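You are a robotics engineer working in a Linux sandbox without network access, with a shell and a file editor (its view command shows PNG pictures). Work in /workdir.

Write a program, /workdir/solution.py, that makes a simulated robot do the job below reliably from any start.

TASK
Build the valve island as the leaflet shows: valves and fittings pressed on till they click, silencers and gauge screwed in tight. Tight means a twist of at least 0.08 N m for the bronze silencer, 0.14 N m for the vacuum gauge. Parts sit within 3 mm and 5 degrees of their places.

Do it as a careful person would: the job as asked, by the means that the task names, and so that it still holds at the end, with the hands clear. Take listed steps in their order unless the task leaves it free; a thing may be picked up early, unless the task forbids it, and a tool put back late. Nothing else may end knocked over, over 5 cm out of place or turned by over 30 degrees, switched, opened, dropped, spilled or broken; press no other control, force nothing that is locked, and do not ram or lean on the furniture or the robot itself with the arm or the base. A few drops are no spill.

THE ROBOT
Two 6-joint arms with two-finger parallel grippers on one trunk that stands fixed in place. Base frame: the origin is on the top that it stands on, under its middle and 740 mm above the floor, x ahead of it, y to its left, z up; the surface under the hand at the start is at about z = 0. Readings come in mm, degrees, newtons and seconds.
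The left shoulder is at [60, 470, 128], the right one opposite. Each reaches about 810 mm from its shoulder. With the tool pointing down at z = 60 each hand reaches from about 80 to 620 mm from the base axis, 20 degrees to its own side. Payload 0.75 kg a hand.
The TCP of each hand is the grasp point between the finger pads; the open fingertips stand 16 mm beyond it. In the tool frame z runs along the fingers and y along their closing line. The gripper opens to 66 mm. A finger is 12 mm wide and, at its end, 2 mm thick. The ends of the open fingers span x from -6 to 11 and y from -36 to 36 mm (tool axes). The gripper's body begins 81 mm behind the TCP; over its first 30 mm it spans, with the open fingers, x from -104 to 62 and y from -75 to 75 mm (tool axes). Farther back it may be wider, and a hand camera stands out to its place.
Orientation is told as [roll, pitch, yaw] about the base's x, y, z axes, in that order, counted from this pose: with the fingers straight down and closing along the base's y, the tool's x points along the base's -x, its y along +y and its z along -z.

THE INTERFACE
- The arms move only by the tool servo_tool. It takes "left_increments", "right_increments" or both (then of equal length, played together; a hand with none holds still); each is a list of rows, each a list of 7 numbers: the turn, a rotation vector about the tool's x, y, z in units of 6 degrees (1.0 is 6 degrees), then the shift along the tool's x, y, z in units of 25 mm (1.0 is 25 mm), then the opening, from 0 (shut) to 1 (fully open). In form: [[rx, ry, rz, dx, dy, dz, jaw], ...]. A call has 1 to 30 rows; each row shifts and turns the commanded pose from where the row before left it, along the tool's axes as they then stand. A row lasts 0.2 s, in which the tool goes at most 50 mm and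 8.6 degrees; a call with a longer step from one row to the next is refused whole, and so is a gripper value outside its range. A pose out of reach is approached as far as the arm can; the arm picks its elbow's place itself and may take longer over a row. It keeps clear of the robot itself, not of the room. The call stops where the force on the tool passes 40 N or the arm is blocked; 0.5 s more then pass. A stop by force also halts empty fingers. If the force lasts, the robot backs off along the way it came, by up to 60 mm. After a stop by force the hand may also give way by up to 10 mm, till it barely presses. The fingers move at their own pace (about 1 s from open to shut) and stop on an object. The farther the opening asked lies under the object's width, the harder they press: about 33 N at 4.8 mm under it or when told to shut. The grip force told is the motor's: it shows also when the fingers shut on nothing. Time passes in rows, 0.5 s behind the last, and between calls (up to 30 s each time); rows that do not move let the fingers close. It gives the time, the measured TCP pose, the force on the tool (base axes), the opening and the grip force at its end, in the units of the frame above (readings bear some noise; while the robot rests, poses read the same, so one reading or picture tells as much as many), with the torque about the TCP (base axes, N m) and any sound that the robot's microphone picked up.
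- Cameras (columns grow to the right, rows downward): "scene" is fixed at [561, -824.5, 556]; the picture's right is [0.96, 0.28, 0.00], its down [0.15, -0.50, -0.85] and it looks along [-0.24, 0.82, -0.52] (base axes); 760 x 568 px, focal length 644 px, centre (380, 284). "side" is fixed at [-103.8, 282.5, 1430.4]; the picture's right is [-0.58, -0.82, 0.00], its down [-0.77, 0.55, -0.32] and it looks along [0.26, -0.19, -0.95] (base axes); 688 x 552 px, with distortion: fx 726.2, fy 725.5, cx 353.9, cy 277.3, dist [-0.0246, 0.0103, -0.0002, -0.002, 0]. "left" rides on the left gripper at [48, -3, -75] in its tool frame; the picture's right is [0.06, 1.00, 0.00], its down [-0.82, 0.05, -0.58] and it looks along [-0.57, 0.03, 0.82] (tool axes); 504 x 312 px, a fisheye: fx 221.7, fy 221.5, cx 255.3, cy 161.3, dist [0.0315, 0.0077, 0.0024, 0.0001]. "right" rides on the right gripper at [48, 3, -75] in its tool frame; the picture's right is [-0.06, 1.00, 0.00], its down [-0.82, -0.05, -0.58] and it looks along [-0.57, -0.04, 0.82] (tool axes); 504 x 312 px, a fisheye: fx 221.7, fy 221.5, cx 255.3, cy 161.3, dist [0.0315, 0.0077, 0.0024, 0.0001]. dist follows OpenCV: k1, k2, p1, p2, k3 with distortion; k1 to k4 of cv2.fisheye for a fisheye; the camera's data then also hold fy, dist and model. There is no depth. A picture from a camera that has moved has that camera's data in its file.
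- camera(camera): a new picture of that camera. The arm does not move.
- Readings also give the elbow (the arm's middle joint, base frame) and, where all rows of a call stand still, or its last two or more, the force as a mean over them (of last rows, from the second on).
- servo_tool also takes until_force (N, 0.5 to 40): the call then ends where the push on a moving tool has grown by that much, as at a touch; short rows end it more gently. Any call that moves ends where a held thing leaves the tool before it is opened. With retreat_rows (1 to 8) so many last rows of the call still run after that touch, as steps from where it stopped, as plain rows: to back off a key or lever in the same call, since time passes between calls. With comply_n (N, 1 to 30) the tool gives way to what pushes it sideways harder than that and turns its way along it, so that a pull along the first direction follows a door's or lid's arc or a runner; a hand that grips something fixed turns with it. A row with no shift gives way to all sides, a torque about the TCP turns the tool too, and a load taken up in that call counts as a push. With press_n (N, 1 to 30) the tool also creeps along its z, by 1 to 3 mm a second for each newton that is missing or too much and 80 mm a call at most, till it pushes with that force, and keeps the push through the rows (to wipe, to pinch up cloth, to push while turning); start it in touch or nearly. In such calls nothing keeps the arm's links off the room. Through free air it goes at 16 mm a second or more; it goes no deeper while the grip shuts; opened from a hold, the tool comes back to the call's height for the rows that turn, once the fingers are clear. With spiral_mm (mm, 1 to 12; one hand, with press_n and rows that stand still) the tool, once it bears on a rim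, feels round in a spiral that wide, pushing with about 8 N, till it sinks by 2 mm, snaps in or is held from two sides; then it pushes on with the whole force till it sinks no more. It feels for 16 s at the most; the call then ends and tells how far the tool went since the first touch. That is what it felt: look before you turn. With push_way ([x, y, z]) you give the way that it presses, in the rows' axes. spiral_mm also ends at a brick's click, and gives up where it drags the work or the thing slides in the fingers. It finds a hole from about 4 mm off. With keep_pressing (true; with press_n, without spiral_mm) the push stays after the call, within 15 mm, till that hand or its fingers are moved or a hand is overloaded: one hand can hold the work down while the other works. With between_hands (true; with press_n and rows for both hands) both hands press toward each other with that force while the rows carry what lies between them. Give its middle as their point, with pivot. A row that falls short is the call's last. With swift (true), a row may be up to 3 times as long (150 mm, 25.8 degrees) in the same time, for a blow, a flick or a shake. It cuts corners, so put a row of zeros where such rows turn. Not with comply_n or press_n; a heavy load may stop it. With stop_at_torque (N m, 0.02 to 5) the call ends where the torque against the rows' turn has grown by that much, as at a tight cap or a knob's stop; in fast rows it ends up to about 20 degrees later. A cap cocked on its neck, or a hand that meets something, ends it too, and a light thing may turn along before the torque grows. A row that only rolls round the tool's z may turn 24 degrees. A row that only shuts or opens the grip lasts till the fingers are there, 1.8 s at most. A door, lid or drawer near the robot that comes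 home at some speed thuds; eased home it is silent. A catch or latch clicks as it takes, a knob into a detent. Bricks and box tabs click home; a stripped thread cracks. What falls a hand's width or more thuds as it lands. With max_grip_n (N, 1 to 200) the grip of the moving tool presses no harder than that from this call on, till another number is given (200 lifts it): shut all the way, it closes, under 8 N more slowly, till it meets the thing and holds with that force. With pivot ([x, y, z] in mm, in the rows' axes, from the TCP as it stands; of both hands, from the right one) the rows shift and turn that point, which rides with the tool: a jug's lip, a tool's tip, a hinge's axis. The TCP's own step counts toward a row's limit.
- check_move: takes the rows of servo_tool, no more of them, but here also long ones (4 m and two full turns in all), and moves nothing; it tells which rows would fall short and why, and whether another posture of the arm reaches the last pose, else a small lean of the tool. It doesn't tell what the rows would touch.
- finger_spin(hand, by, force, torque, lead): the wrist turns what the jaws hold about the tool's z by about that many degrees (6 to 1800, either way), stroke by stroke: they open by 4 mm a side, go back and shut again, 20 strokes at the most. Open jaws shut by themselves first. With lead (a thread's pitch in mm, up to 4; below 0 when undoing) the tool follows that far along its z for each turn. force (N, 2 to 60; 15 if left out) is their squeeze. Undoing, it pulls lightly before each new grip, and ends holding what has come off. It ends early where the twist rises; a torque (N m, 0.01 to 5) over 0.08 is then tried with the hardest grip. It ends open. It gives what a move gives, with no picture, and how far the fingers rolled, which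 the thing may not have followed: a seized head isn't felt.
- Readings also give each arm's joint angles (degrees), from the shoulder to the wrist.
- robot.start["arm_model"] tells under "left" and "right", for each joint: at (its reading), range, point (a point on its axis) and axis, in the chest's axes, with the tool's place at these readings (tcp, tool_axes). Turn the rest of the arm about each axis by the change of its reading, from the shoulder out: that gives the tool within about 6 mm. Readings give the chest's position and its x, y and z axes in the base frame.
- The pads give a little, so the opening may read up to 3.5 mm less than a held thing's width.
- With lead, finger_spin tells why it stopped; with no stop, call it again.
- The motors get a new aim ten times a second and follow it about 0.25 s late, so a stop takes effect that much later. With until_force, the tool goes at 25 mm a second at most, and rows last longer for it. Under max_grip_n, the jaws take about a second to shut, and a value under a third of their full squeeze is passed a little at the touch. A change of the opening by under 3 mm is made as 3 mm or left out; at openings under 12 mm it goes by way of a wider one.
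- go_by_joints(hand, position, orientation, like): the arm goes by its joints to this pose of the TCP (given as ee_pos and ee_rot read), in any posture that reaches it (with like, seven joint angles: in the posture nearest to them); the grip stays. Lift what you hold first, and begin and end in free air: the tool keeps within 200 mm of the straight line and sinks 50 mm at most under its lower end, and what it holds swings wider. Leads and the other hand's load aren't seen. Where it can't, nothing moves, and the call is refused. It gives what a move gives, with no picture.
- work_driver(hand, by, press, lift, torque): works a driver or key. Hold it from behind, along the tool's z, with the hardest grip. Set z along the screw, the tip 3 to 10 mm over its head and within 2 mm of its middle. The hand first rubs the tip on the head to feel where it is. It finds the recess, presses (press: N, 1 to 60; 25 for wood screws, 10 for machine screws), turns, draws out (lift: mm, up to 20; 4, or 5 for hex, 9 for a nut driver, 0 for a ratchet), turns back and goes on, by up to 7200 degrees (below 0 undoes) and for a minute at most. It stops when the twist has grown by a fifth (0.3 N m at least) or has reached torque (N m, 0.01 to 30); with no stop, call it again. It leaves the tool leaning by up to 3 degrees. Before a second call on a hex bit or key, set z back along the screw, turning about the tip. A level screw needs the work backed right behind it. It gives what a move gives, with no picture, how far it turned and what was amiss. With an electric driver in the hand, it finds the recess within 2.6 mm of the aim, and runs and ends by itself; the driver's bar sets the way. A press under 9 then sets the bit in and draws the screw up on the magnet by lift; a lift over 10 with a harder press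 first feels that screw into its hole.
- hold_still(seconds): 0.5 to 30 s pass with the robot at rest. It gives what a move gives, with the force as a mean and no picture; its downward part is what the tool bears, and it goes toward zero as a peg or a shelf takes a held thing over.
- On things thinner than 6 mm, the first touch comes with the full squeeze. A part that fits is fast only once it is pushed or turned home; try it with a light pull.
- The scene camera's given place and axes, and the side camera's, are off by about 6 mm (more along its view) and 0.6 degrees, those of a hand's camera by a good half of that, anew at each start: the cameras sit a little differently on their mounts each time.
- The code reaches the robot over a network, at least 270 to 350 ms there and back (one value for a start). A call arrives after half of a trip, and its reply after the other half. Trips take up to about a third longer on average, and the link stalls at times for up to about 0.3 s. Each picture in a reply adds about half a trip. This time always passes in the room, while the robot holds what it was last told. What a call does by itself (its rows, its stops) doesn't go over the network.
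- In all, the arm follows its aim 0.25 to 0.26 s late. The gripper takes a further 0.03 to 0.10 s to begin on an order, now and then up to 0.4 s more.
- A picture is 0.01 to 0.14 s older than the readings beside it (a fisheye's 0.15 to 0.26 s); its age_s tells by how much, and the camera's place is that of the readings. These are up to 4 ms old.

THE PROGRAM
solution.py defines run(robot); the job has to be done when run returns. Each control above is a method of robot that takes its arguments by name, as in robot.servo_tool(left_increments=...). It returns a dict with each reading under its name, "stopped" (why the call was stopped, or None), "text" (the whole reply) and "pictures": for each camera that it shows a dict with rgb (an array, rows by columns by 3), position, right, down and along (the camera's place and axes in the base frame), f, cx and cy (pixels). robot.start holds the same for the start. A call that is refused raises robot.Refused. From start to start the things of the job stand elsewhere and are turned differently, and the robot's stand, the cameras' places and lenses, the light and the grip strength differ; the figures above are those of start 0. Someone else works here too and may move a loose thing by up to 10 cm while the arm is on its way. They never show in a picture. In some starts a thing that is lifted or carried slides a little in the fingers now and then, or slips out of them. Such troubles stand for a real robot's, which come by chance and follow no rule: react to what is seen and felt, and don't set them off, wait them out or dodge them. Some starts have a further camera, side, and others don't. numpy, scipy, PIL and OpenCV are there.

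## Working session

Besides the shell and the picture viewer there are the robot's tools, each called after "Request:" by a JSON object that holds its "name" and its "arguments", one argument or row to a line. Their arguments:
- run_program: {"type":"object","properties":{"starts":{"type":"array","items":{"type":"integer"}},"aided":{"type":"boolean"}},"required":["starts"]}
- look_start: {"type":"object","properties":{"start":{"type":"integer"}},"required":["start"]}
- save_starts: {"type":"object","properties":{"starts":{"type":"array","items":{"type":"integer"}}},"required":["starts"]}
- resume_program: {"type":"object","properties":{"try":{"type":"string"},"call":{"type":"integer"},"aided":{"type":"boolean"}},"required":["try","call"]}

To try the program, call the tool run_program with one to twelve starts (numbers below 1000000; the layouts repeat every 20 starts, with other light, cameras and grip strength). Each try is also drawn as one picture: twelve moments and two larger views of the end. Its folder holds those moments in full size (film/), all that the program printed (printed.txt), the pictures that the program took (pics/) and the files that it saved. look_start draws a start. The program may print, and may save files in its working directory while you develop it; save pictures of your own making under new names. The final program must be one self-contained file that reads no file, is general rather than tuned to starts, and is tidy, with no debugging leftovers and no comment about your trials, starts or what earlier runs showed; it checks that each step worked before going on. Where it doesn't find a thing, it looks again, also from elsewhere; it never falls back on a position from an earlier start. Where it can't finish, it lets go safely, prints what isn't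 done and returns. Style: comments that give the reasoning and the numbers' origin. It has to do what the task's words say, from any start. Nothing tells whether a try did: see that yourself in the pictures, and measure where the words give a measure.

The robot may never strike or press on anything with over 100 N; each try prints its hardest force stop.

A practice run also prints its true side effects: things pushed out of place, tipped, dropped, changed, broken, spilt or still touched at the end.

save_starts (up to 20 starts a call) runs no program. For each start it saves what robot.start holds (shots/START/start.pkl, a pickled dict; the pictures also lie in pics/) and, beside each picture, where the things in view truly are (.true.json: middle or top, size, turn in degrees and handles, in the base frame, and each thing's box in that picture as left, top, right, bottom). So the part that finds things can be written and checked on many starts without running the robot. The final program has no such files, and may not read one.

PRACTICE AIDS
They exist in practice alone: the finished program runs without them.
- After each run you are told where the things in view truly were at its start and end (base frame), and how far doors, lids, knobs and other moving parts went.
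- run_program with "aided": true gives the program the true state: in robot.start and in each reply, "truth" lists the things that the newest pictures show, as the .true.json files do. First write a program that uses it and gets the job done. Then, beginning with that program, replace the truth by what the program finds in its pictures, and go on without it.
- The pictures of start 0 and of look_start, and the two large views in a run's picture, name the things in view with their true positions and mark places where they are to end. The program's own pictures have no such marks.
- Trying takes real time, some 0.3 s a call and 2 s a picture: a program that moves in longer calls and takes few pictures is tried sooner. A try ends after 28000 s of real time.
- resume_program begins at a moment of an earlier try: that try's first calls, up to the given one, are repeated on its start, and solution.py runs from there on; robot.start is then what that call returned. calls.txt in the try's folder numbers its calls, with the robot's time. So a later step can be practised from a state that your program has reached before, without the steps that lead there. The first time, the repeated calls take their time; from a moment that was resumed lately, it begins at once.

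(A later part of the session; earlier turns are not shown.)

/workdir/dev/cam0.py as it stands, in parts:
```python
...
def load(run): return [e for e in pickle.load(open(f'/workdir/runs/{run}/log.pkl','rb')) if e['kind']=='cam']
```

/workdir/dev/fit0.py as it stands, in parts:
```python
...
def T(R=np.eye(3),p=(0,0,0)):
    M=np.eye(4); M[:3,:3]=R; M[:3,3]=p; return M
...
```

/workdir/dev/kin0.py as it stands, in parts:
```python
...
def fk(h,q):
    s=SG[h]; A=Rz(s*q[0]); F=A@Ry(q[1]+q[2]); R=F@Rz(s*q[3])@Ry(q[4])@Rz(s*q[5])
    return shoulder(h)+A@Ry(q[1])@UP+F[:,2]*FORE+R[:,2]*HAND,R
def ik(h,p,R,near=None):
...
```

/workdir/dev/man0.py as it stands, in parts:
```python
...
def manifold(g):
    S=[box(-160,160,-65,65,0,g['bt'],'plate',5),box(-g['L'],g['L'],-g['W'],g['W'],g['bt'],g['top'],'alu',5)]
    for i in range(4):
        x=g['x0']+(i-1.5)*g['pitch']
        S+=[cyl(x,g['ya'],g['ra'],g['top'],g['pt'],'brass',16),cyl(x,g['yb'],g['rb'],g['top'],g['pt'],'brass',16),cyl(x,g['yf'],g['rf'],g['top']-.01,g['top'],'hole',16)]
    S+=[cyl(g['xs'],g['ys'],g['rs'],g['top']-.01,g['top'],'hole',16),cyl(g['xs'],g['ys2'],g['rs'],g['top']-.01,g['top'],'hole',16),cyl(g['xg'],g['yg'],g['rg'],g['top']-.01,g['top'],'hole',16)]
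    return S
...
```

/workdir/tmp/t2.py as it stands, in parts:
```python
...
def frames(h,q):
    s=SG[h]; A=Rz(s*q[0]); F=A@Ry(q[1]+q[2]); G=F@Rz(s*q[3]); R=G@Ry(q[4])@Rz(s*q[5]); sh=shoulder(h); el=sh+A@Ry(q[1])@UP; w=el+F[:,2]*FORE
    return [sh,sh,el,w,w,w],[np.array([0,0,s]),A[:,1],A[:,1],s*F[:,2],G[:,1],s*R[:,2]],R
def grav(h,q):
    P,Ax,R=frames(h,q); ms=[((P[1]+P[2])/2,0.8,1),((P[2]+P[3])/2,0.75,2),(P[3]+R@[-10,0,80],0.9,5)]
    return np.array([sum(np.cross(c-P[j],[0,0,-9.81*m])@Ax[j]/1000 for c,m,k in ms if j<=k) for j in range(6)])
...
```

```bash
cd /workdir
cat > tmp/t3.py <<'E'
import sys; sys.path.insert(0,'dev')
from fit0 import *
np.set_printoptions(suppress=True,linewidth=170,precision=2)
exec(open('tmp/t2.py').read().split("D=pickle")[1].split('\n',1)[1].split('for st,')[0])
img=np.full((900,1800,3),255,np.uint8)
for ri,run in enumerate(('004_start0','004_start4')):
  L=[e for e in pickle.load(open(f'runs/{run}/log.pkl','rb')) if e['kind']=='go' and 'q0' in e]
  for hi,h in enumerate(('right','left')):
    rows=[]
    for e in L:
        if e['h']!=h: continue
        qc=ik(h,e['p'],e['R']); q=np.delete(e['o'][h+'_joint angles'],2); rows.append((qc-e['q0'],q-qc,grav(h,q)))
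    dq,err,g=map(np.array,zip(*rows))
    for j in range(6):
        m=np.abs(dq[:,j])>3.5; s=np.sign(dq[m,j])
        A=np.c_[np.ones(m.sum()),s,g[m,j],s*np.abs(g[m,j])] if j in (1,2) else np.c_[np.ones(m.sum()),s]
        x=np.linalg.lstsq(A,err[m,j],rcond=None)[0]
        print(run,h,j,m.sum(),x,'res',(A@x-err[m,j]).std().round(2),'g',g[:,j].min().round(1),g[:,j].max().round(1))
        for a,b,c in zip((g if j in(1,2) else dq/10)[m,j],err[m,j],s):
            cv2.circle(img,(int(j%3*600+300+a*(40 if j==1 else 60)-(250 if j in (1,2) else 0)),int(j//3*450+300-b*90)),4,[(255,0,0),(0,0,255),(0,160,0),(0,0,0)][ri*2+hi],-1 if c>0 else 1)
for j in range(2): cv2.line(img,(0,j*450+300),(1800,j*450+300),(0,0,0))
cv2.imwrite('tmp/a.png',img)
E
python3 tmp/t3.py
```

```text
004_start0 right 0 18 [-0.08 -0.14] res 0.12 g 0.0 0.0
004_start0 right 1 20 [-0.07 -0.85  0.2  -0.05] res 0.14 g 3.0 8.9
004_start0 right 2 22 [ 4.21 -4.83 -1.02  1.14] res 0.24 g 3.6 3.9
004_start0 right 3 18 [ 0.11 -0.27] res 0.26 g -0.2 0.3
004_start0 right 4 22 [ 0.13 -0.22] res 0.22 g 0.0 0.3
004_start0 right 5 17 [-0.13 -0.24] res 0.17 g -0.0 0.0
004_start0 left 0 17 [ 0.09 -0.14] res 0.11 g 0.0 0.0
004_start0 left 1 20 [ 0.77 -0.25  0.06 -0.12] res 0.23 g 3.0 9.1
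004_start0 left 2 22 [-4.49  2.58  1.37 -0.87] res 0.41 g 3.4 3.9
004_start0 left 3 18 [ 0.02 -0.21] res 0.24 g -0.1 0.3
004_start0 left 4 21 [-0.02 -0.34] res 0.3 g -0.2 0.4
004_start0 left 5 20 [ 0.19 -0.38] res 0.28 g -0.0 0.0
004_start4 right 0 17 [-0.02 -0.18] res 0.1 g 0.0 0.0
004_start4 right 1 18 [ 0.28 -0.54  0.14 -0.08] res 0.11 g 3.0 9.0
004_start4 right 2 24 [ 0.75 -0.7  -0.08  0.08] res 0.22 g 3.6 3.9
004_start4 right 3 18 [ 0.12 -0.2 ] res 0.14 g -0.1 0.4
004_start4 right 4 22 [-0.01 -0.22] res 0.23 g 0.0 0.3
004_start4 right 5 18 [-0.08 -0.2 ] res 0.19 g -0.0 0.0
004_start4 left 0 16 [-0.02 -0.2 ] res 0.08 g 0.0 0.0
004_start4 left 1 19 [ 0.05 -0.47  0.16 -0.09] res 0.07 g 3.0 9.0
004_start4 left 2 22 [-1.47 -1.44  0.54  0.25] res 0.2 g 3.5 4.0
004_start4 left 3 17 [-0.05 -0.28] res 0.14 g -0.1 0.4
004_start4 left 4 22 [ 0.03 -0.32] res 0.16 g -0.2 0.4
004_start4 left 5 18 [-0.09 -0.23] res 0.21 g -0.0 0.0
```

View /workdir/tmp/a.png

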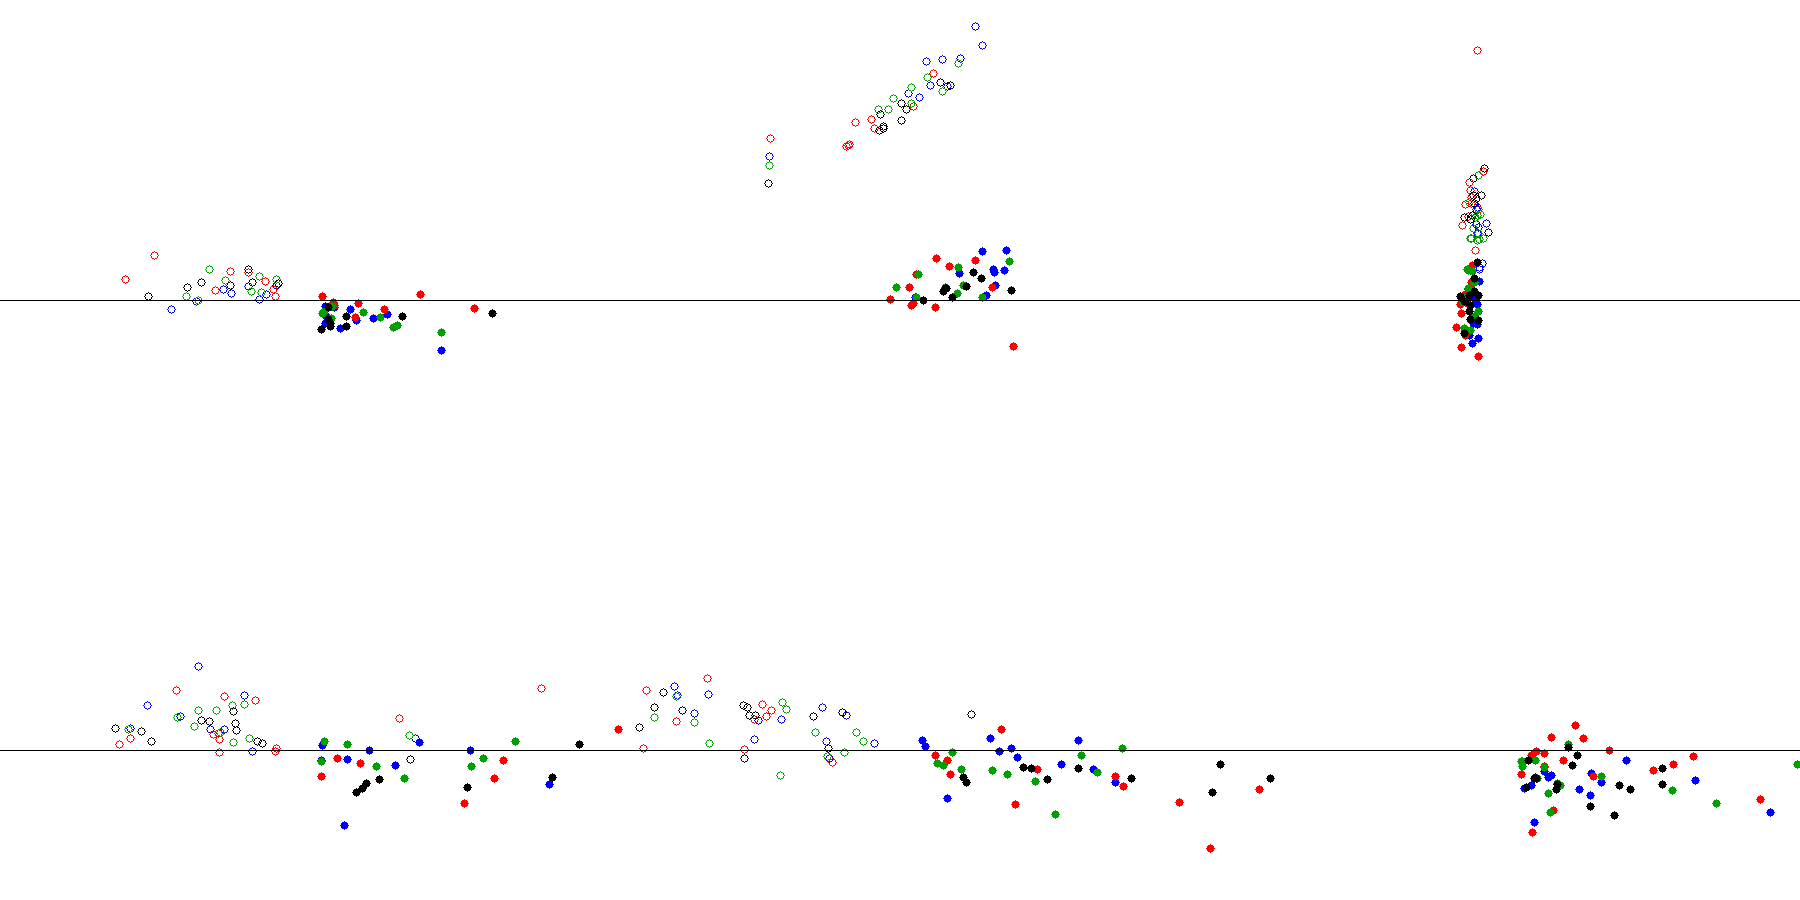

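```bash
cd /workdir; cat > tmp/t3.py <<'E'
import sys; sys.path.insert(0,'dev')
from fit0 import *
np.set_printoptions(suppress=True,linewidth=170,precision=2)
exec(open('tmp/t2.py').read().split("D=pickle")[1].split('\n',1)[1].split('for st,')[0])
def jac(h,q):
    P,Ax,R=frames(h,q); p=P[3]+R[:,2]*HAND
    return np.array([np.r_[np.cross(a,p-o)/1000,a] for o,a in zip(P,Ax)]).T
img=np.full((900,1800,3),255,np.uint8)
for ri,run in enumerate(('004_start0','004_start4')):
  L=[e for e in pickle.load(open(f'runs/{run}/log.pkl','rb')) if e['kind']=='go' and 'q0' in e]
  for hi,h in enumerate(('right','left')):
    rows=[]
    for e in L:
        if e['h']!=h: continue
        qc=ik(h,e['p'],e['R']); q=np.delete(e['o'][h+'_joint angles'],2)
        tau=jac(h,q).T@np.r_[e['o'][h+'_contact_force'],e['o'][h+'_torque']]
        rows.append((tau,q-qc,grav(h,q)))
    tau,err,g=map(np.array,zip(*rows))
    for j in range(6):
        A=np.c_[np.ones(len(g)),tau[:,j],g[:,j]] if j==1 else np.c_[np.ones(len(g)),tau[:,j]]
        x=np.linalg.lstsq(A,err[:,j],rcond=None)[0]
        print(run,h,j,x,'res',(A@x-err[:,j]).std().round(2),'tau',tau[:,j].min().round(2),tau[:,j].max().round(2))
        for a,b in zip(tau[:,j],err[:,j]):
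            cv2.circle(img,(int(j%3*600+300+a*(80 if j<3 else 600)),int(j//3*450+300-b*90)),3,[(255,0,0),(0,0,255),(0,160,0),(0,0,0)][ri*2+hi],-1)
for j in range(2): cv2.line(img,(0,j*450+300),(1800,j*450+300),(0,0,0))
cv2.imwrite('tmp/a.png',img)
E
python3 tmp/t3.py
```

```text
004_start0 right 0 [-0.12  0.13] res 0.16 tau -0.59 0.9
004_start0 right 1 [ 2.42 -0.13 -0.15] res 0.96 tau -0.63 1.31
004_start0 right 2 [0.24 0.39] res 0.23 tau -1.82 1.95
004_start0 right 3 [ 0.27 -0.02] res 0.26 tau -0.23 0.2
004_start0 right 4 [ 0.2 -0.2] res 0.23 tau -1.13 1.43
004_start0 right 5 [-0.24  0.02] res 0.23 tau -0.04 0.06
004_start0 left 0 [0.1  0.18] res 0.2 tau -0.66 0.64
004_start0 left 1 [ 4.16  0.48 -0.52] res 0.71 tau -0.56 1.22
004_start0 left 2 [0.45 0.56] res 0.4 tau -1.52 2.08
004_start0 left 3 [ 0.04 -0.58] res 0.27 tau -0.24 0.18
004_start0 left 4 [ 0.   -0.42] res 0.3 tau -0.88 1.5
004_start0 left 5 [-0.1   1.31] res 0.35 tau -0.06 0.05
004_start4 right 0 [-0.04  0.14] res 0.16 tau -0.86 1.12
004_start4 right 1 [ 2.72  0.14 -0.22] res 0.86 tau -0.98 1.07
004_start4 right 2 [0.47 0.42] res 0.18 tau -1.39 1.69
004_start4 right 3 [0.16 0.16] res 0.17 tau -0.31 0.19
004_start4 right 4 [ 0.02 -0.28] res 0.19 tau -0.89 1.24
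004_start4 right 5 [-0.2   1.31] res 0.21 tau -0.07 0.05
004_start4 left 0 [-0.05  0.08] res 0.19 tau -0.62 0.35
004_start4 left 1 [ 3.67 -0.23 -0.37] res 0.78 tau -1.04 0.81
004_start4 left 2 [0.49 0.48] res 0.21 tau -1.39 1.56
004_start4 left 3 [-0.03  1.61] res 0.21 tau -0.19 0.25
004_start4 left 4 [ 0.08 -0.36] res 0.25 tau -0.8 1.2
004_start4 left 5 [-0.23 -0.04] res 0.24 tau -0.07 0.04
```

View /workdir/tmp/a.png

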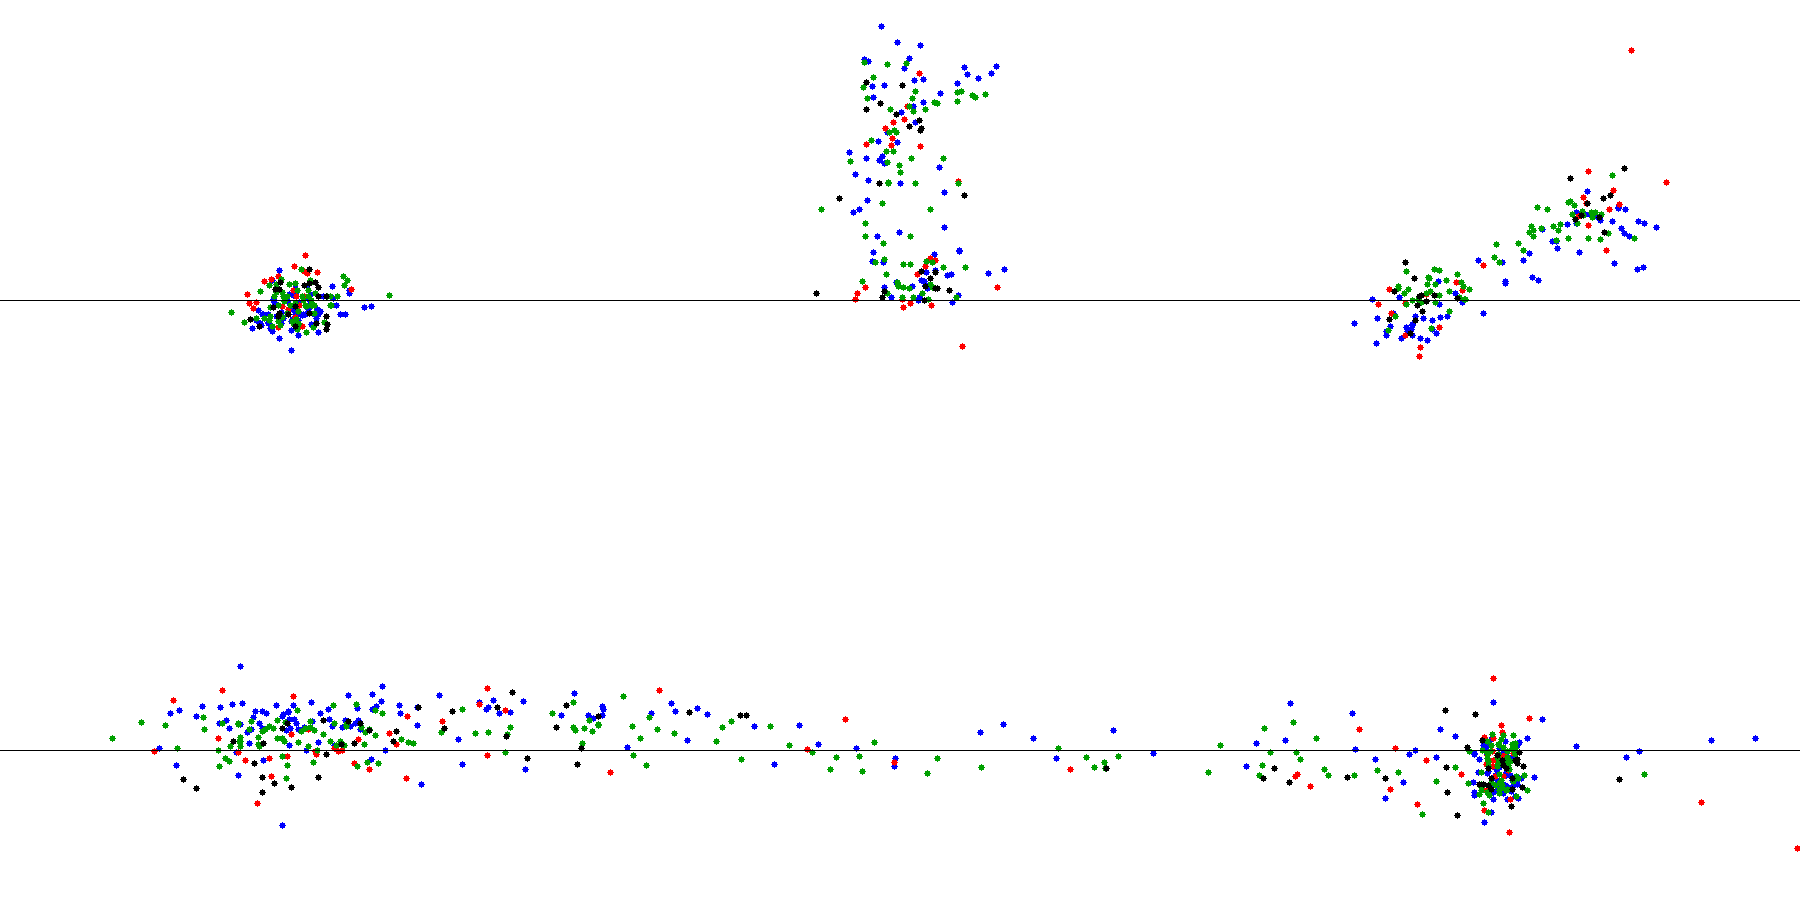

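```bash
cd /workdir; mkdir -p src; cat > src/a_head.py <<'E'
"""Builds the valve island with two arms."""
import cv2
import numpy as np
from scipy.optimize import least_squares
from scipy.spatial.transform import Rotation

cv2.setNumThreads(1)


class Trouble(Exception):
    """A step did not work out; the caller looks again and plans anew."""


# ---------------------------------------------------------------- poses (4 x 4, mm and degrees)

def shift(x=0.0, y=0.0, z=0.0):
    pose = np.eye(4)
    pose[:3, 3] = x, y, z
    return pose


def _turn(i, j, degrees):
    c, s = np.cos(np.radians(degrees)), np.sin(np.radians(degrees))
    pose = np.eye(4)
    pose[i, i], pose[i, j], pose[j, i], pose[j, j] = c, -s, s, c
    return pose


def rot_x(degrees):
    return _turn(1, 2, degrees)


def rot_y(degrees):
    return _turn(2, 0, degrees)


def rot_z(degrees):
    return _turn(0, 1, degrees)


def make_pose(axes, place):
    pose = np.eye(4)
    pose[:3, :3], pose[:3, 3] = axes, place
    return pose


def inverse(pose):
    return make_pose(pose[:3, :3].T, -pose[:3, :3].T @ pose[:3, 3])


def apply(pose, points):
    return np.asarray(points, float) @ pose[:3, :3].T + pose[:3, 3]


def from_vector(six):
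    """Pose from a shift and a rotation vector."""
    return make_pose(Rotation.from_rotvec(six[3:], degrees=True).as_matrix(), six[:3])


def to_vector(pose):
    return np.r_[pose[:3, 3], Rotation.from_matrix(pose[:3, :3]).as_rotvec(degrees=True)]


def between(a, b, share):
    return a @ from_vector(to_vector(inverse(a) @ b) * share)


def wrap(degrees):
    return (degrees + 180) % 360 - 180


def heading(vector):
    return np.degrees(np.arctan2(vector[1], vector[0]))


def unit(vector):
    return vector / (np.linalg.norm(vector, axis=-1, keepdims=True) + 1e-12)


FINGERS_DOWN = rot_y(180)       # the tool's pose that the readings' angles are counted from
E
cat > src/b_arm.py <<'E'


# ---------------------------------------------------------------- the arms

# Link lengths and joint ranges as robot.start["arm_model"] gives them. Its third joint is fixed and left out.
UPPER_ARM = np.array([59.55, 0.0, 300.0])
FOREARM, WRIST_TO_TCP = 300.0, 199.7
JOINT_LOW = np.array([-175.0, -104, 2, -175, -105, -175])
JOINT_HIGH = np.array([175.0, 70, 178, 175, 126, 175])
SIGN = {"left": -1, "right": 1}         # the left arm counts its waist and its two rolls the other way round
FULL_GAP = 66.0


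def shoulder_of(side):
    return np.array([60.0, -470.0 * SIGN[side], 128.0])


def links(side, q):
    """The frames of the upper arm (at the shoulder), the forearm (at the elbow), the wrist and the tool."""
    s = SIGN[side]
    upper = shift(*shoulder_of(side)) @ rot_z(s * q[0]) @ rot_y(q[1])
    fore = upper @ shift(*UPPER_ARM) @ rot_y(q[2])
    wrist = fore @ shift(z=FOREARM) @ rot_z(s * q[3])
    return upper, fore, wrist, wrist @ rot_y(q[4]) @ rot_z(s * q[5]) @ shift(z=WRIST_TO_TCP)


def forward(side, q):
    return links(side, q)[3]


def jacobian(side, q):
    """Columns: the TCP's shift (mm) and the tool's turn (degrees) for a degree of each joint."""
    upper, fore, wrist, tool = links(side, q)
    s = SIGN[side]
    axes = np.array([[0, 0, s], upper[:3, 1], fore[:3, 1], s * wrist[:3, 2], wrist[:3, 1], s * tool[:3, 2]])
    points = np.array([f[:3, 3] for f in (upper, upper, fore, wrist, wrist, wrist)])
    return np.vstack([np.radians(np.cross(axes, tool[:3, 3] - points)).T, axes.T])


def backward(side, tools):
    """Joint angles (elbow up, wrist not flipped) for one tool pose or a stack of them; NaN where out of reach."""
    s = SIGN[side]
    wrist = tools[..., :3, 3] - WRIST_TO_TCP * tools[..., :3, 2] - shoulder_of(side)
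    waist = np.arctan2(wrist[..., 1], wrist[..., 0])
    upper, crook = np.linalg.norm(UPPER_ARM), np.arctan2(UPPER_ARM[0], UPPER_ARM[2])
    cos_bend = ((wrist ** 2).sum(-1) - upper ** 2 - FOREARM ** 2) / (2 * upper * FOREARM)
    bend = np.arccos(np.where(np.abs(cos_bend) < 1, cos_bend, np.nan))
    lean = (np.arctan2(np.hypot(wrist[..., 0], wrist[..., 1]), wrist[..., 2])
            - np.arctan2(FOREARM * np.sin(bend), upper + FOREARM * cos_bend))
    cw, sw, cp, sp = np.cos(waist), np.sin(waist), np.cos(lean + bend), np.sin(lean + bend)
    fore = np.stack([np.stack(row, -1) for row in
                     ((cw * cp, sw * cp, -sp), (-sw, cw, 0 * cw), (cw * sp, sw * sp, cp))], -2)
    m = fore @ tools[..., :3, :3]
    return np.degrees(np.stack([s * waist, lean - crook, bend + crook, s * np.arctan2(m[..., 1, 2], m[..., 0, 2]),
                                np.arccos(np.clip(m[..., 2, 2], -1, 1)),
                                s * np.arctan2(m[..., 2, 1], -m[..., 2, 0])], -1))


class Arm:
    """One arm. It keeps three things apart: the command, the motors' readings and the true joint angles.

    The true angles are the readings plus six offsets, which calibrate() finds. The readings trail the command by
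    the sag and the friction of each joint; moves add that trail to the command beforehand.
    """

    def __init__(self, robot, side):
        self.robot, self.side = robot, side
        self.offset = np.zeros(6)
        self.trail_fix = np.zeros((2, 6))       # what this arm's trail has beyond the rule in trail()
        self.take(robot.start)
        self.jaw = min(1.0, (self.gap + 0.5) / FULL_GAP)
        self.command = self.q.copy()
        self.way = np.zeros(6)                  # the way each joint went last
        picture = robot.start["pictures"][side]
        axes = Rotation.from_matrix(np.array([picture["right"], picture["down"], picture["along"]]).T).as_matrix()
        self.told_mount = inverse(self.tool) @ make_pose(axes, picture["position"])
        self.mount = self.told_mount            # the camera in the tool's frame

    def take(self, reply):
        """Notes a reply's readings. The joint angles come rounded to 0.1 degrees, so the pose refines them."""
        self.reply = reply
        rough = np.delete(reply[self.side + "_joint angles"], 2)
        turn = Rotation.from_euler("xyz", reply[self.side + "_ee_rot"], degrees=True).as_matrix()
        tool = forward(self.side, rough)
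        miss = np.r_[reply[self.side + "_ee_pos"] - tool[:3, 3],
                     Rotation.from_matrix(turn @ FINGERS_DOWN[:3, :3] @ tool[:3, :3].T).as_rotvec(degrees=True)]
        weight = np.array([1, 1, 1, 3, 3, 3.0])
        rows = np.vstack([jacobian(self.side, rough) * weight[:, None], 3 * np.eye(6)])
        self.q = rough + np.linalg.lstsq(rows, np.r_[miss * weight, np.zeros(6)], rcond=None)[0]
        self.gap = reply[self.side + "_finger_gap"]
        self.force = np.array(reply[self.side + "_contact_force"])

    @property
    def tool(self):
        return forward(self.side, self.q + self.offset)

    def joints_for(self, tools):
        return backward(self.side, tools) - self.offset

    def trail(self, q, way):
        """Reading minus command for joints that come to rest after going the given ways (+1, -1).

        The numbers are a fit to a hundred free moves. Only the shoulder's depend on the posture, by the torque
        (N m) with which the arm's weight loads it.
        """
        upper, fore, wrist, tool = links(self.side, q)
        out = unit(np.cross(upper[:3, 1], [0, 0, 1.0]))
        elbow, hand, tcp = ((f[:3, 3] - upper[:3, 3]) @ out / 1000 for f in (fore, wrist, tool))
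        load = 9.81 * (0.78 * elbow + 0.92 * hand + 0.36 * tcp)
        rising = np.array([-0.17, -0.25 + 0.07 * load, -0.2, -0.25, -0.25, -0.28]) + self.trail_fix[0]
        falling = np.array([0.17, 0.8 + 0.215 * load, 1.05, 0.25, 0.35, 0.28]) + self.trail_fix[1]
        return np.where(way > 0, rising, np.where(way < 0, falling, (rising + falling) / 2))

    def call(self, control, **arguments):
        self.take(getattr(self.robot, control)(**arguments))
        return self.reply

    def play(self, commands, rest=0, **options):
        """Sends joint commands as rows, one or more to each, and tells whether all of them were carried out."""
        rows, q = [], self.command
        for goal in commands:
            parts = 1
            while True:
                tools = [forward(self.side, q + (goal - q) * i / parts) for i in range(parts + 1)]
                steps = np.array([to_vector(inverse(a) @ b) for a, b in zip(tools, tools[1:])])
                # A row may go 50 mm and 8.6 degrees.
                if np.linalg.norm(steps[:, :3], axis=1).max() < 48 and np.linalg.norm(steps[:, 3:], axis=1).max() < 8.4:
                    break
                parts += 1
            rows += [[*(step[3:] / 6), *(step[:3] / 25), self.jaw] for step in steps]
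            q = goal
        rows += [[0, 0, 0, 0, 0, 0, self.jaw]] * rest
        self.command = q
        for first in range(0, len(rows), 30):
            chunk = [[float(v) for v in row] for row in rows[first:first + 30]]
            reply = self.call("servo_tool", **{self.side + "_increments": chunk}, **options)
            if reply["stopped"] or "out of reach" in reply["text"]:
                self.lose_track()
                return False
        return True

    def lose_track(self):
        """After a stop the robot has set the command anew, near to where the arm stands."""
        self.command, self.way = self.q.copy(), np.zeros(6)

    def follow(self, path, rest=0, **options):
        """Takes the readings along a path of joint angles, a row to each."""
        commands, q, way = [], self.q, self.way.copy()
        held = self.q - self.command
        for goal in path:
            going = np.abs(goal - q) > 0.02
            turned = going & (np.sign(goal - q) != way)
            way = np.where(going, np.sign(goal - q), way)
            held = np.where(going, self.trail(goal, way), held)
            if not commands and turned.any() and len(path) > 1:
                commands.append(q - held)       # takes up the friction first, so that all joints set off together
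            commands.append(goal - held)
            q = goal
        start, done = self.q, self.play(commands, rest, **options)
        if done:
            self.way = way
        return done

    def glide(self, tool, step=6.0, **options):
        """Takes the tool to a pose in a straight line, by step mm a row."""
        start = self.tool
        gap = to_vector(inverse(start) @ tool)
        count = int(np.ceil(max(np.linalg.norm(gap[:3]) / step, np.linalg.norm(gap[3:]) / min(step, 6.0), 1)))
        path = self.joints_for(np.array([between(start, tool, (i + 1) / count) for i in range(count)]))
        if not np.isfinite(path).all() or np.abs(np.diff(np.vstack([self.q, path]), axis=0)).max() > 40:
            raise Trouble("a straight move is out of reach")
        return self.follow(path, **options)

    def swing(self, goals, **options):
        """Goes through the given joint angles, straight in joint space, at up to 40 mm and 7.5 degrees a row."""
        path, q = [], self.q
        for goal in goals:
            tools = [forward(self.side, q + (goal - q) * i / 8) for i in range(9)]
            steps = np.array([to_vector(inverse(a) @ b) for a, b in zip(tools, tools[1:])])
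            count = int(np.ceil(8 * max(np.linalg.norm(steps[:, :3], axis=1).max() / 40,
                                        np.linalg.norm(steps[:, 3:], axis=1).max() / 7.5, 0.1)))
            path += [q + (goal - q) * (i + 1) / count for i in range(count)]
            q = goal
        return self.follow(path, **options)

    def settle(self, tool, tolerance=0.5, tries=6):
        """Nudges the joints till the TCP is within tolerance (mm) of a pose near by. Returns what is left."""
        for attempt in range(tries + 1):
            miss = self.joints_for(tool) - self.q
            moves = jacobian(self.side, self.q) * miss
            left = np.linalg.norm(moves[:3].sum(1))
            if attempt == tries or (left < tolerance and np.linalg.norm(moves[3:].sum(1)) < 1.5 * tolerance):
                return left
            going = np.linalg.norm(moves[:3], axis=0) + np.linalg.norm(moves[3:], axis=0) > 0.45 * tolerance
            way = np.where(going, np.sign(miss), self.way)
            # A joint that turns back must first cross its friction; a little less is asked, so as not to overshoot.
            crossing = 0.85 * (self.trail(self.q, self.way) - self.trail(self.q, way))
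            if not self.play([self.command + np.where(going, miss + crossing, 0)]):
                raise Trouble("the arm was stopped")
            self.way = way

    def set_gap(self, gap, rows=1, **options):
        self.jaw = float(np.clip(gap / FULL_GAP, 0, 1))
        self.play([], rows, **options)

    def resync(self):
        """Sets the command to a known pose without moving the arm much; contact calls leave it unknown."""
        goal = self.q - self.trail(self.q, 0.5 * self.way)
        tool = forward(self.side, goal)
        angles = Rotation.from_matrix((tool @ FINGERS_DOWN)[:3, :3]).as_euler("xyz", degrees=True)
        self.call("go_by_joints", hand=self.side, position=tool[:3, 3].tolist(), orientation=angles.tolist(),
                  like=np.insert(goal, 2, 0).tolist())
        self.command = goal

    def look(self):
        picture = self.robot.camera(camera=self.side)["pictures"][self.side]
        return View(picture, self)
E
cat > src/c_model.py <<'E'


# ---------------------------------------------------------------- shapes

class Solid:
    """A convex prism along z, with the colour that it has in pictures. A round one shows no upright creases."""

    def __init__(self, outline, low, high, colour, is_round=False):
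        self.outline, self.low, self.high = np.array(outline, float), low, high
        self.colour, self.is_round = colour, is_round
        along = unit(np.roll(self.outline, -1, 0) - self.outline)
        sides = np.c_[along[:, 1], -along[:, 0], np.zeros(len(along))]
        self.normals = np.vstack([sides, [0, 0, 1], [0, 0, -1]])
        self.depths = np.r_[(sides[:, :2] * self.outline).sum(1), high, -low]

    def edge_samples(self, spacing):
        """Rows of: point, tangent, the normals of the two faces that meet there, and whether it is a crease."""
        rows, count = [], len(self.outline)
        for i, corner in enumerate(self.outline):
            following = self.outline[(i + 1) % count]
            edges = [((*corner, self.high), (*following, self.high), count, True),
                     ((*corner, self.low), (*following, self.low), count + 1, True),
                     ((*corner, self.low), (*corner, self.high), (i - 1) % count, not self.is_round)]
            for start, end, other, crease in edges[:1 if self.high - self.low < 0.1 else 3]:
                start, end = np.array(start), np.array(end)
                n = max(1, round(np.linalg.norm(end - start) / spacing))
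                rows += [np.r_[start + (end - start) * (k + 0.5) / n, unit(end - start), self.normals[i],
                               self.normals[other], crease] for k in range(n)]
        return np.array(rows)


def box(x0, x1, y0, y1, low, high, colour):
    return Solid([(x0, y0), (x1, y0), (x1, y1), (x0, y1)], low, high, colour)


def rod(radius, low, high, colour, x=0.0, y=0.0, sides=20):
    angles = np.arange(sides) * 2 * np.pi / sides
    return Solid(np.c_[x + radius * np.cos(angles), y + radius * np.sin(angles)], low, high, colour, sides > 8)


def hole(radius, z, x=0.0, y=0.0):
    return rod(radius, z - 0.01, z, "hole", x, y, 14)


class Shape:
    """Solids in one frame, with points on their edges to be found in pictures."""

    def __init__(self, solids, spacing=1.5):
        self.solids = solids
        samples = [s.edge_samples(max(spacing, np.ptp(s.outline, axis=0).max() / 50)) for s in solids]
        self.owner = np.concatenate([np.full(len(rows), i) for i, rows in enumerate(samples)])
        rows = np.vstack(samples)
        self.points, self.tangents, self.face_a, self.face_b = (rows[:, i:i + 3] for i in (0, 3, 6, 9))
        self.crease = rows[:, 12] > 0
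        self.flat = np.array([s.high - s.low < 0.1 for s in solids])[self.owner]

    def hides(self, points, eye, owner=None):
        """Which points lie behind one of the solids (other than their own) as seen from eye."""
        hidden = np.zeros(len(points), bool)
        for i, solid in enumerate(self.solids):
            if solid.high - solid.low > 0.1:
                rate = (eye - points) @ solid.normals.T + 1e-9
                cross = (solid.depths - 0.15 - points @ solid.normals.T) / rate
                inside = (np.where(rate < 0, cross, 0).max(1).clip(0) < np.where(rate > 0, cross, 1).min(1).clip(None, 1))
                hidden |= inside if owner is None else inside & (owner != i)
        return hidden

    def seen_from(self, eye):
        """The indices of the edge points that show from eye, and whether each lies on its solid's outline."""
        a, b = (((eye - self.points) * face).sum(1) > 0 for face in (self.face_a, self.face_b))
        shown = np.flatnonzero(np.where(self.flat, b, (a != b) | (a & b & self.crease)))
        shown = shown[~self.hides(self.points[shown], eye, self.owner[shown])]
        return shown, (a != b)[shown] | self.flat[shown]


# The manifold block, measured in pictures from all sides. Its x runs along it toward the robot's right, its y away
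# from the robot, and z = 0 is the bench.
BLOCK_TOP, PEG_TOP = 36.0, 50.0
STATIONS = (-66.0, -22.0, 22.0, 66.0)
FITTING_ROW, THICK_ROW, THIN_ROW = -36.0, 2.0, 34.0
SILENCER_PORTS, GAUGE_PORT = ((-122.0, 28.0), (-122.0, -28.0)), (122.0, 0.0)
BLOCK = Shape([box(-159.4, 159.4, -64.7, 64.7, 3.8, 8.3, "plate"), box(-145, 145, -55, 55, 8.3, BLOCK_TOP, "metal")]
              + [rod(4.15, BLOCK_TOP, 49.8, "brass", x, THICK_ROW, 14) for x in STATIONS]
              + [rod(2.8, BLOCK_TOP, 49.8, "brass", x, THIN_ROW, 12) for x in STATIONS]
              + [hole(4.3, BLOCK_TOP, x, FITTING_ROW) for x in STATIONS]
              + [hole(5.1, BLOCK_TOP, x, y) for x, y in (*SILENCER_PORTS, GAUGE_PORT)], 2.0)
E
cat > src/d_view.py <<'E'


# ---------------------------------------------------------------- pictures

def sample(image, pixels):
    """The image at pixels of any shape, interpolated."""
    flat = np.asarray(pixels, np.float32).reshape(-1, 2)
    padded = np.pad(flat, ((0, -len(flat) % 1024 + (0 if len(flat) else 1024)), (0, 0))).reshape(-1, 1024, 2)
    values = cv2.remap(image, padded, None, cv2.INTER_LINEAR, borderMode=cv2.BORDER_REPLICATE)
    return values.reshape(-1, *image.shape[2:])[:len(flat)].reshape(*np.shape(pixels)[:-1], *image.shape[2:])


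class View:
    """A hand camera's picture with the pose that it was taken from."""

    def __init__(self, picture, arm):
        self.arm, self.q, self.gap = arm, arm.q.copy(), arm.gap
        self.rgb = picture["rgb"]
        self.focal, self.centre = np.array([picture["f"], picture["fy"]]), np.array([picture["cx"], picture["cy"]])
        self.dist = picture["dist"]
        self.image = cv2.GaussianBlur(self.rgb.astype(np.float32), (0, 0), 0.7)
        self.camera = arm.tool @ arm.mount
        rows, columns = np.indices(self.rgb.shape[:2])
        # The fisheye's image circle fades out beyond 246 px.
        inside = np.hypot(columns - self.centre[0], rows - self.centre[1]) < 246
        inside[[0, 1, -2, -1]] = False
        self.free = (inside & ~self.finger_mask()).astype(np.float32)

    def finger_mask(self):
        mask = np.zeros(self.rgb.shape[:2], np.uint8)
        for side in (-1, 1):
            x = 255 + side * self.gap * 1.05
            cv2.fillConvexPoly(mask, np.int32([(x - side * 14, 104), (255 + side * 260, 160), (255 + side * 260, 320), (x + side * 25, 320)]), 1)
        return mask > 0

    def bend(self, angle):
        square = angle * angle
        return 1 + square * (self.dist[0] + square * (self.dist[1] + square * (self.dist[2] + square * self.dist[3])))

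    def pixels(self, points):
        """Where points given in the camera's frame show."""
        radius = np.hypot(points[..., 0], points[..., 1]) + 1e-9
        angle = np.arctan2(radius, points[..., 2])
        return points[..., :2] * (angle * self.bend(np.minimum(angle, 1.4)) / radius)[..., None] * self.focal + self.centre

    def project(self, points):
        return self.pixels(apply(inverse(self.camera), points))

    def rays(self, pixels):
        """The directions in the base frame that pixels look along."""
        flat = (np.asarray(pixels, float) - self.centre) / self.focal
        radius = np.linalg.norm(flat, axis=-1) + 1e-9
        angle = radius
        for _ in range(6):
            angle = radius / self.bend(angle)
        rays = np.concatenate([flat * (np.sin(angle) / radius)[..., None], np.cos(angle)[..., None]], -1)
        return rays @ self.camera[:3, :3].T

    def is_free(self, pixels):
        return sample(self.free, pixels) > 0.99

    def outline(self, shape, pose, blockers=()):
        """The shape's edge points that can be seen: their indices, pixels and unit normals in the picture."""
        local = inverse(self.camera) @ pose
        shown, outer = shape.seen_from(inverse(local)[:3, 3])
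        points = shape.points[shown]
        pixels = self.pixels(apply(local, points))
        along = unit(self.pixels(apply(local, points + 0.5 * shape.tangents[shown])) - pixels)
        keep = self.is_free(pixels)
        for other, other_pose in blockers:
            keep &= ~other.hides(apply(inverse(other_pose) @ pose, points), apply(inverse(other_pose), self.camera[:3, 3]))
        return shown[keep], pixels[keep], np.c_[-along[:, 1], along[:, 0]][keep], outer[keep]

    def find_edges(self, pixels, normals, reach):
        """For each pixel the offset of the likeliest edge along its normal, and a weight from the edge's strength."""
        steps = np.arange(-reach - 1, reach + 1.01, 0.5)
        line = pixels[:, None] + steps[:, None] * normals[:, None]
        across = np.c_[-normals[:, 1], normals[:, 0]][:, None]
        colours = sum(sample(self.image, line + k * across) for k in (-1, 0, 1)) / 3
        # Grain grows with the root of the brightness, so edges are weighed against that.
        slope = np.linalg.norm(colours[:, 2:] - colours[:, :-2], axis=2) * 10 / np.sqrt(colours.mean(2)[:, 1:-1] + 20)
        before, here, after = slope[:, :-2], slope[:, 1:-1], slope[:, 2:]
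        steps = steps[2:-2]
        merit = np.where((here >= after) & (here > before), np.minimum(here, 25 + 0.1 * here), 0)
        merit *= np.exp(-0.5 * (steps / (0.7 * reach)) ** 2)
        best = merit.argmax(1)
        a, b, c = (values[np.arange(len(pixels)), best] for values in (before, here, after))
        offset = steps[best] + 0.5 * np.clip(0.5 * (a - c) / np.minimum(a - 2 * b + c, -1e-6), -1, 1)
        return offset, np.where(merit.max(1) > 0, np.clip((b - 3) / 12, 0, 1), 0)


def fit_edges(views, shape, pose, spread, reaches=(6, 4, 3, 2, 1.5), blockers=(), prior=None):
    """Moves a shape till its edges lie on those of the pictures.

    spread is how far the pose may stray from prior (or from where it starts) along and about the shape's axes.
    Returns the pose and the share of the edge points that were found within a pixel.
    """
    prior = pose if prior is None else prior
    stiffness = np.diag(2 / np.array(spread, float) ** 2)
    share = 0.0
    for reach in reaches:
        found = []
        for view in views:
            shown, pixels, normals, _ = view.outline(shape, pose, blockers)
            if len(shown) >= 8:
                offset, weight = view.find_edges(pixels, normals, reach)
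                found.append((view, shape.points[shown], normals, (pixels * normals).sum(1) + offset, weight))
        if not found:
            return pose, 0.0

        def misses(pose):
            return np.concatenate([goal - (view.project(apply(pose, points)) * normals).sum(1)
                                   for view, points, normals, goal, _ in found])

        weight = np.concatenate([entry[4] for entry in found])
        miss = misses(pose)
        slopes = np.stack([(miss - misses(pose @ nudge)) / 0.01 for nudge in NUDGES], 1)
        for _ in range(3):
            trust = weight / (1 + (miss / (0.25 * reach + 0.1)) ** 2)
            pose = pose @ from_vector(np.linalg.solve(
                slopes.T @ (slopes * trust[:, None]) + stiffness,
                slopes.T @ (trust * miss) - stiffness @ to_vector(inverse(prior) @ pose)))
            miss = misses(pose)
        share = float((weight * (np.abs(miss) < 1)).mean())
    return pose, share


NUDGES = [from_vector(0.01 * row) for row in np.eye(6)]


def aim_roughly(view, shape, pose, degrees):
    """Tries all small turns of the camera, and returns the shape's pose for the one that suits its edges best."""
    slope_x, slope_y = (cv2.Sobel(view.image, -1, *order) / 8 for order in ((1, 0), (0, 1)))
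    level = np.sqrt(view.image.mean(2) + 20) / 10
    maps = np.stack([cv2.GaussianBlur(np.minimum(np.linalg.norm(slope_x * np.cos(a) + slope_y * np.sin(a), axis=2) / level, 12)
                                      * view.free, (0, 0), 1.5) for a in np.arange(8) * np.pi / 8])
    maps -= 0.6 * maps.mean(0)      # clutter has edges every way, and so scores little
    shown, pixels, normals, _ = view.outline(shape, pose)
    way = np.round(np.arctan2(normals[:, 1], normals[:, 0]) / np.pi * 8).astype(int) % 8
    points = apply(inverse(view.camera) @ pose, shape.points[shown])
    flow = [view.pixels(apply(turn(1), points)) - pixels for turn in (rot_x, rot_y, rot_z)]
    pans = np.stack(np.meshgrid(*[np.arange(-degrees, degrees + 0.01, 0.4)] * 2), -1).reshape(-1, 2)
    best_score, best = -np.inf, None
    for roll in np.arange(-0.7 * degrees, 0.7 * degrees + 0.01, 1.4):
        moved = pixels + roll * flow[2] + pans[:, :1, None] * flow[0] + pans[:, 1:, None] * flow[1] + 0.5
        scores = maps[way, moved[..., 1].clip(0, maps.shape[1] - 1).astype(int),
                      moved[..., 0].clip(0, maps.shape[2] - 1).astype(int)].sum(1)
        if scores.max() > best_score:
            best_score, best = scores.max(), np.r_[0, 0, 0, pans[scores.argmax()], roll]
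    return view.camera @ from_vector(best) @ inverse(view.camera) @ pose


def calibrate(arms, sightings, block):
    """Finds each arm's joint offsets and camera mount, and the block's place, from sightings of the block.

    A sighting is (arm, readings, the block's pose in the camera's frame). The block lies level on the bench, which
    ties all to the base frame. Returns the block's pose and each sighting's miss in standard deviations.
    """
    def unpack(x):
        return ({arm: (x[12 * i:12 * i + 6], arm.told_mount @ from_vector(x[12 * i + 6:12 * i + 12]))
                 for i, arm in enumerate(arms)}, shift(x[-3], x[-2]) @ rot_z(x[-1]))

    def misses(x):
        state, place = unpack(x)
        # Sightings scatter by 0.5 mm and 0.25 degrees about the fit, from the play in the gears.
        return np.array([to_vector(inverse(forward(arm.side, q + state[arm][0])) @ place @ inverse(state[arm][1] @ seen))
                         for arm, q, seen in sightings]) / [0.5, 0.5, 0.5, 0.25, 0.25, 0.25]

    spread = np.tile([1.5, 1, 1, 3, 3, 3, 2.5, 2.5, 2.5, 0.35, 0.35, 0.35], len(arms))
    start = np.concatenate([np.r_[arm.offset, to_vector(inverse(arm.told_mount) @ arm.mount)] for arm in arms]
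                           + [block[:2, 3], [heading(block[:3, 0])]])
    x = least_squares(lambda x: np.r_[misses(x).ravel(), x[:-3] / spread], start, loss="soft_l1", f_scale=2.0,
                      xtol=1e-5, ftol=1e-4).x
    state, place = unpack(x)
    for arm in arms:
        arm.offset, arm.mount = state[arm]
    return place, np.sqrt((misses(x) ** 2).mean(1))


def camera_at(arm, target, distance, bearing, dip, roll=0.0):
    """The tool pose whose camera looks at target from distance, toward a bearing and dip degrees below level.

    With no roll the camera is on the near side of the fingers.
    """
    along = (rot_z(bearing) @ rot_y(dip))[:3, 0]
    right = rot_z(bearing)[:3, 1]
    camera = make_pose(np.array([right, np.cross(along, right), along]).T, np.asarray(target) - distance * along)
    return camera @ rot_z(roll) @ inverse(arm.mount)
E
cat > dev/dbg.py <<'E'


# ---- development only
import pickle, time
np.set_printoptions(suppress=True, linewidth=170, precision=2)
LOG = []
def note(kind, **k): LOG.append(dict(kind=kind, **k))
def save():
    pickle.dump(LOG, open('log.pkl', 'wb'))
_look = Arm.look
def look(self, tag=''):
    o = self.robot.camera(camera=self.side); pic = o['pictures'][self.side]
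    self.truth = o.get('truth')
    note('cam', h=self.side, pic=pic, q=self.q.copy(), gap=self.gap, offset=self.offset.copy(), mount=self.mount.copy(), told=self.told_mount, truth=o.get('truth'), tag=tag, clock=self.reply['clock'],
         other={a.side: (a.q.copy(), a.offset.copy(), a.gap) for a in ARMS})
    return View(pic, self)
Arm.look = look
ARMS = []
def truth_of(things, name): return [t for t in things if t['name'] == name]
def aided_block(robot):
    m = truth_of(robot.start['truth'], 'manifold block')[0]
    return shift(*m['centre'][:2]) @ rot_z(m['yaw'])
E
cat > dev/e2.py <<'E'
def quick_cal(robot):
    L,R=Arm(robot,'left'),Arm(robot,'right'); ARMS[:]=[L,R]
    block=aided_block(robot); sight=[]
    for a in (L,R): a.resync()
    park={a:a.joints_for(shift(250,-SIGN[a.side]*400,220)@FINGERS_DOWN) for a in (L,R)}
    L.swing([park[L]])
    for a in (R,L):
        s=SIGN[a.side]; c=block[:3,3]
        for dy,dist,b,dip,roll in ((-40,200,0,85,0),(-40,190,60,80,0),(-70,150,105,65,0),(-20,200,70,45,0),(0,190,20,45,0),(-60,170,-25,60,0),(-60,190,-70,95,0)):
            t=camera_at(a,[c[0],c[1]+s*dy,36],dist,s*b,dip,roll); q=a.joints_for(t)
            if not np.isfinite(q).all() or q[2]<25 or (q>JOINT_HIGH-3).any(): print('skip',q); continue
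            a.swing([q],rest=1); v=a.look('cal'); t0=time.process_time()
            p=aim_roughly(v,BLOCK,block,7 if len([x for x in sight if x[0] is a])<3 else 2); p,sh=fit_edges([v],BLOCK,p,(10,10,10,5,5,5),(6,5,4,3,2,2,1.5))
            sight.append((a,v.q,inverse(v.camera)@p)); block,m=calibrate([L,R],sight,block)
            print(a.side,q,a.q-q,to_vector(inverse(block)@p),round(sh,2),m[-1].round(1),round(time.process_time()-t0,1))
        a.swing([park[a]])
    for a in (L,R): print(a.side,a.offset,to_vector(inverse(a.told_mount)@a.mount))
    print(to_vector(block),m)
    return L,R,block,park
def run(robot):
    try: run2(robot)
    finally: save(); print(' '*3000)
def run2(robot):
    L,R,block,park=quick_cal(robot)
    rng=np.random.default_rng(0)
    # fingers
    for a in (R,L):
        a.swing([a.joints_for(shift(250,-SIGN[a.side]*60,150)@rot_y(28)@FINGERS_DOWN)],rest=1)
        for g in (66,55,44,33,22,11,0): a.set_gap(g); a.look('finger')
        a.set_gap(66); a.swing([park[a]])
    # the other gripper
    for yaw in (0,90,180-15,45):
        tl=shift(300,110,200)@rot_z(-yaw)@FINGERS_DOWN
        L.swing([L.joints_for(tl)],rest=1)
        R.swing([R.joints_for(camera_at(R,[300,110,290],230,90,15))],rest=1); R.take(R.reply); L.take(R.reply); R.look('other')
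    L.swing([park[L]]); R.swing([park[R]])
    # precision
    for i in range(8):
        t=shift(*rng.uniform([250,-300,100],[450,-100,150]))@rot_z(rng.uniform(0,90))@rot_y(-rng.uniform(0,45))@FINGERS_DOWN
        q=R.joints_for(shift(z=30)@t); R.swing([q]); print('swing',R.tool[:3,3]-t[:3,3]-[0,0,30],R.q-q)
        R.glide(shift(z=10)@t); print(' glide',R.tool[:3,3]-t[:3,3]-[0,0,10],R.q-R.joints_for(shift(z=10)@t))
        for k in range(6):
            left=R.settle(shift(z=10)@t,0.4,1); print('   settle',R.tool[:3,3]-t[:3,3]-[0,0,10],R.q-R.joints_for(shift(z=10)@t),R.q-R.command)
            if left<0.4: break
        R.glide(t,3); print(' glide',R.tool[:3,3]-t[:3,3],R.q-R.joints_for(t))
E
cat > build.sh <<'E'
#!/bin/bash
# usage: build.sh [dev files...]
cd /workdir; cat src/*.py > dev/lib.py; cat src/*.py "$@" > solution.py; python3 -c "import ast;ast.parse(open('solution.py').read())"
E
chmod +x build.sh; ./build.sh dev/dbg.py dev/e2.py
```

```text
(no output)
```

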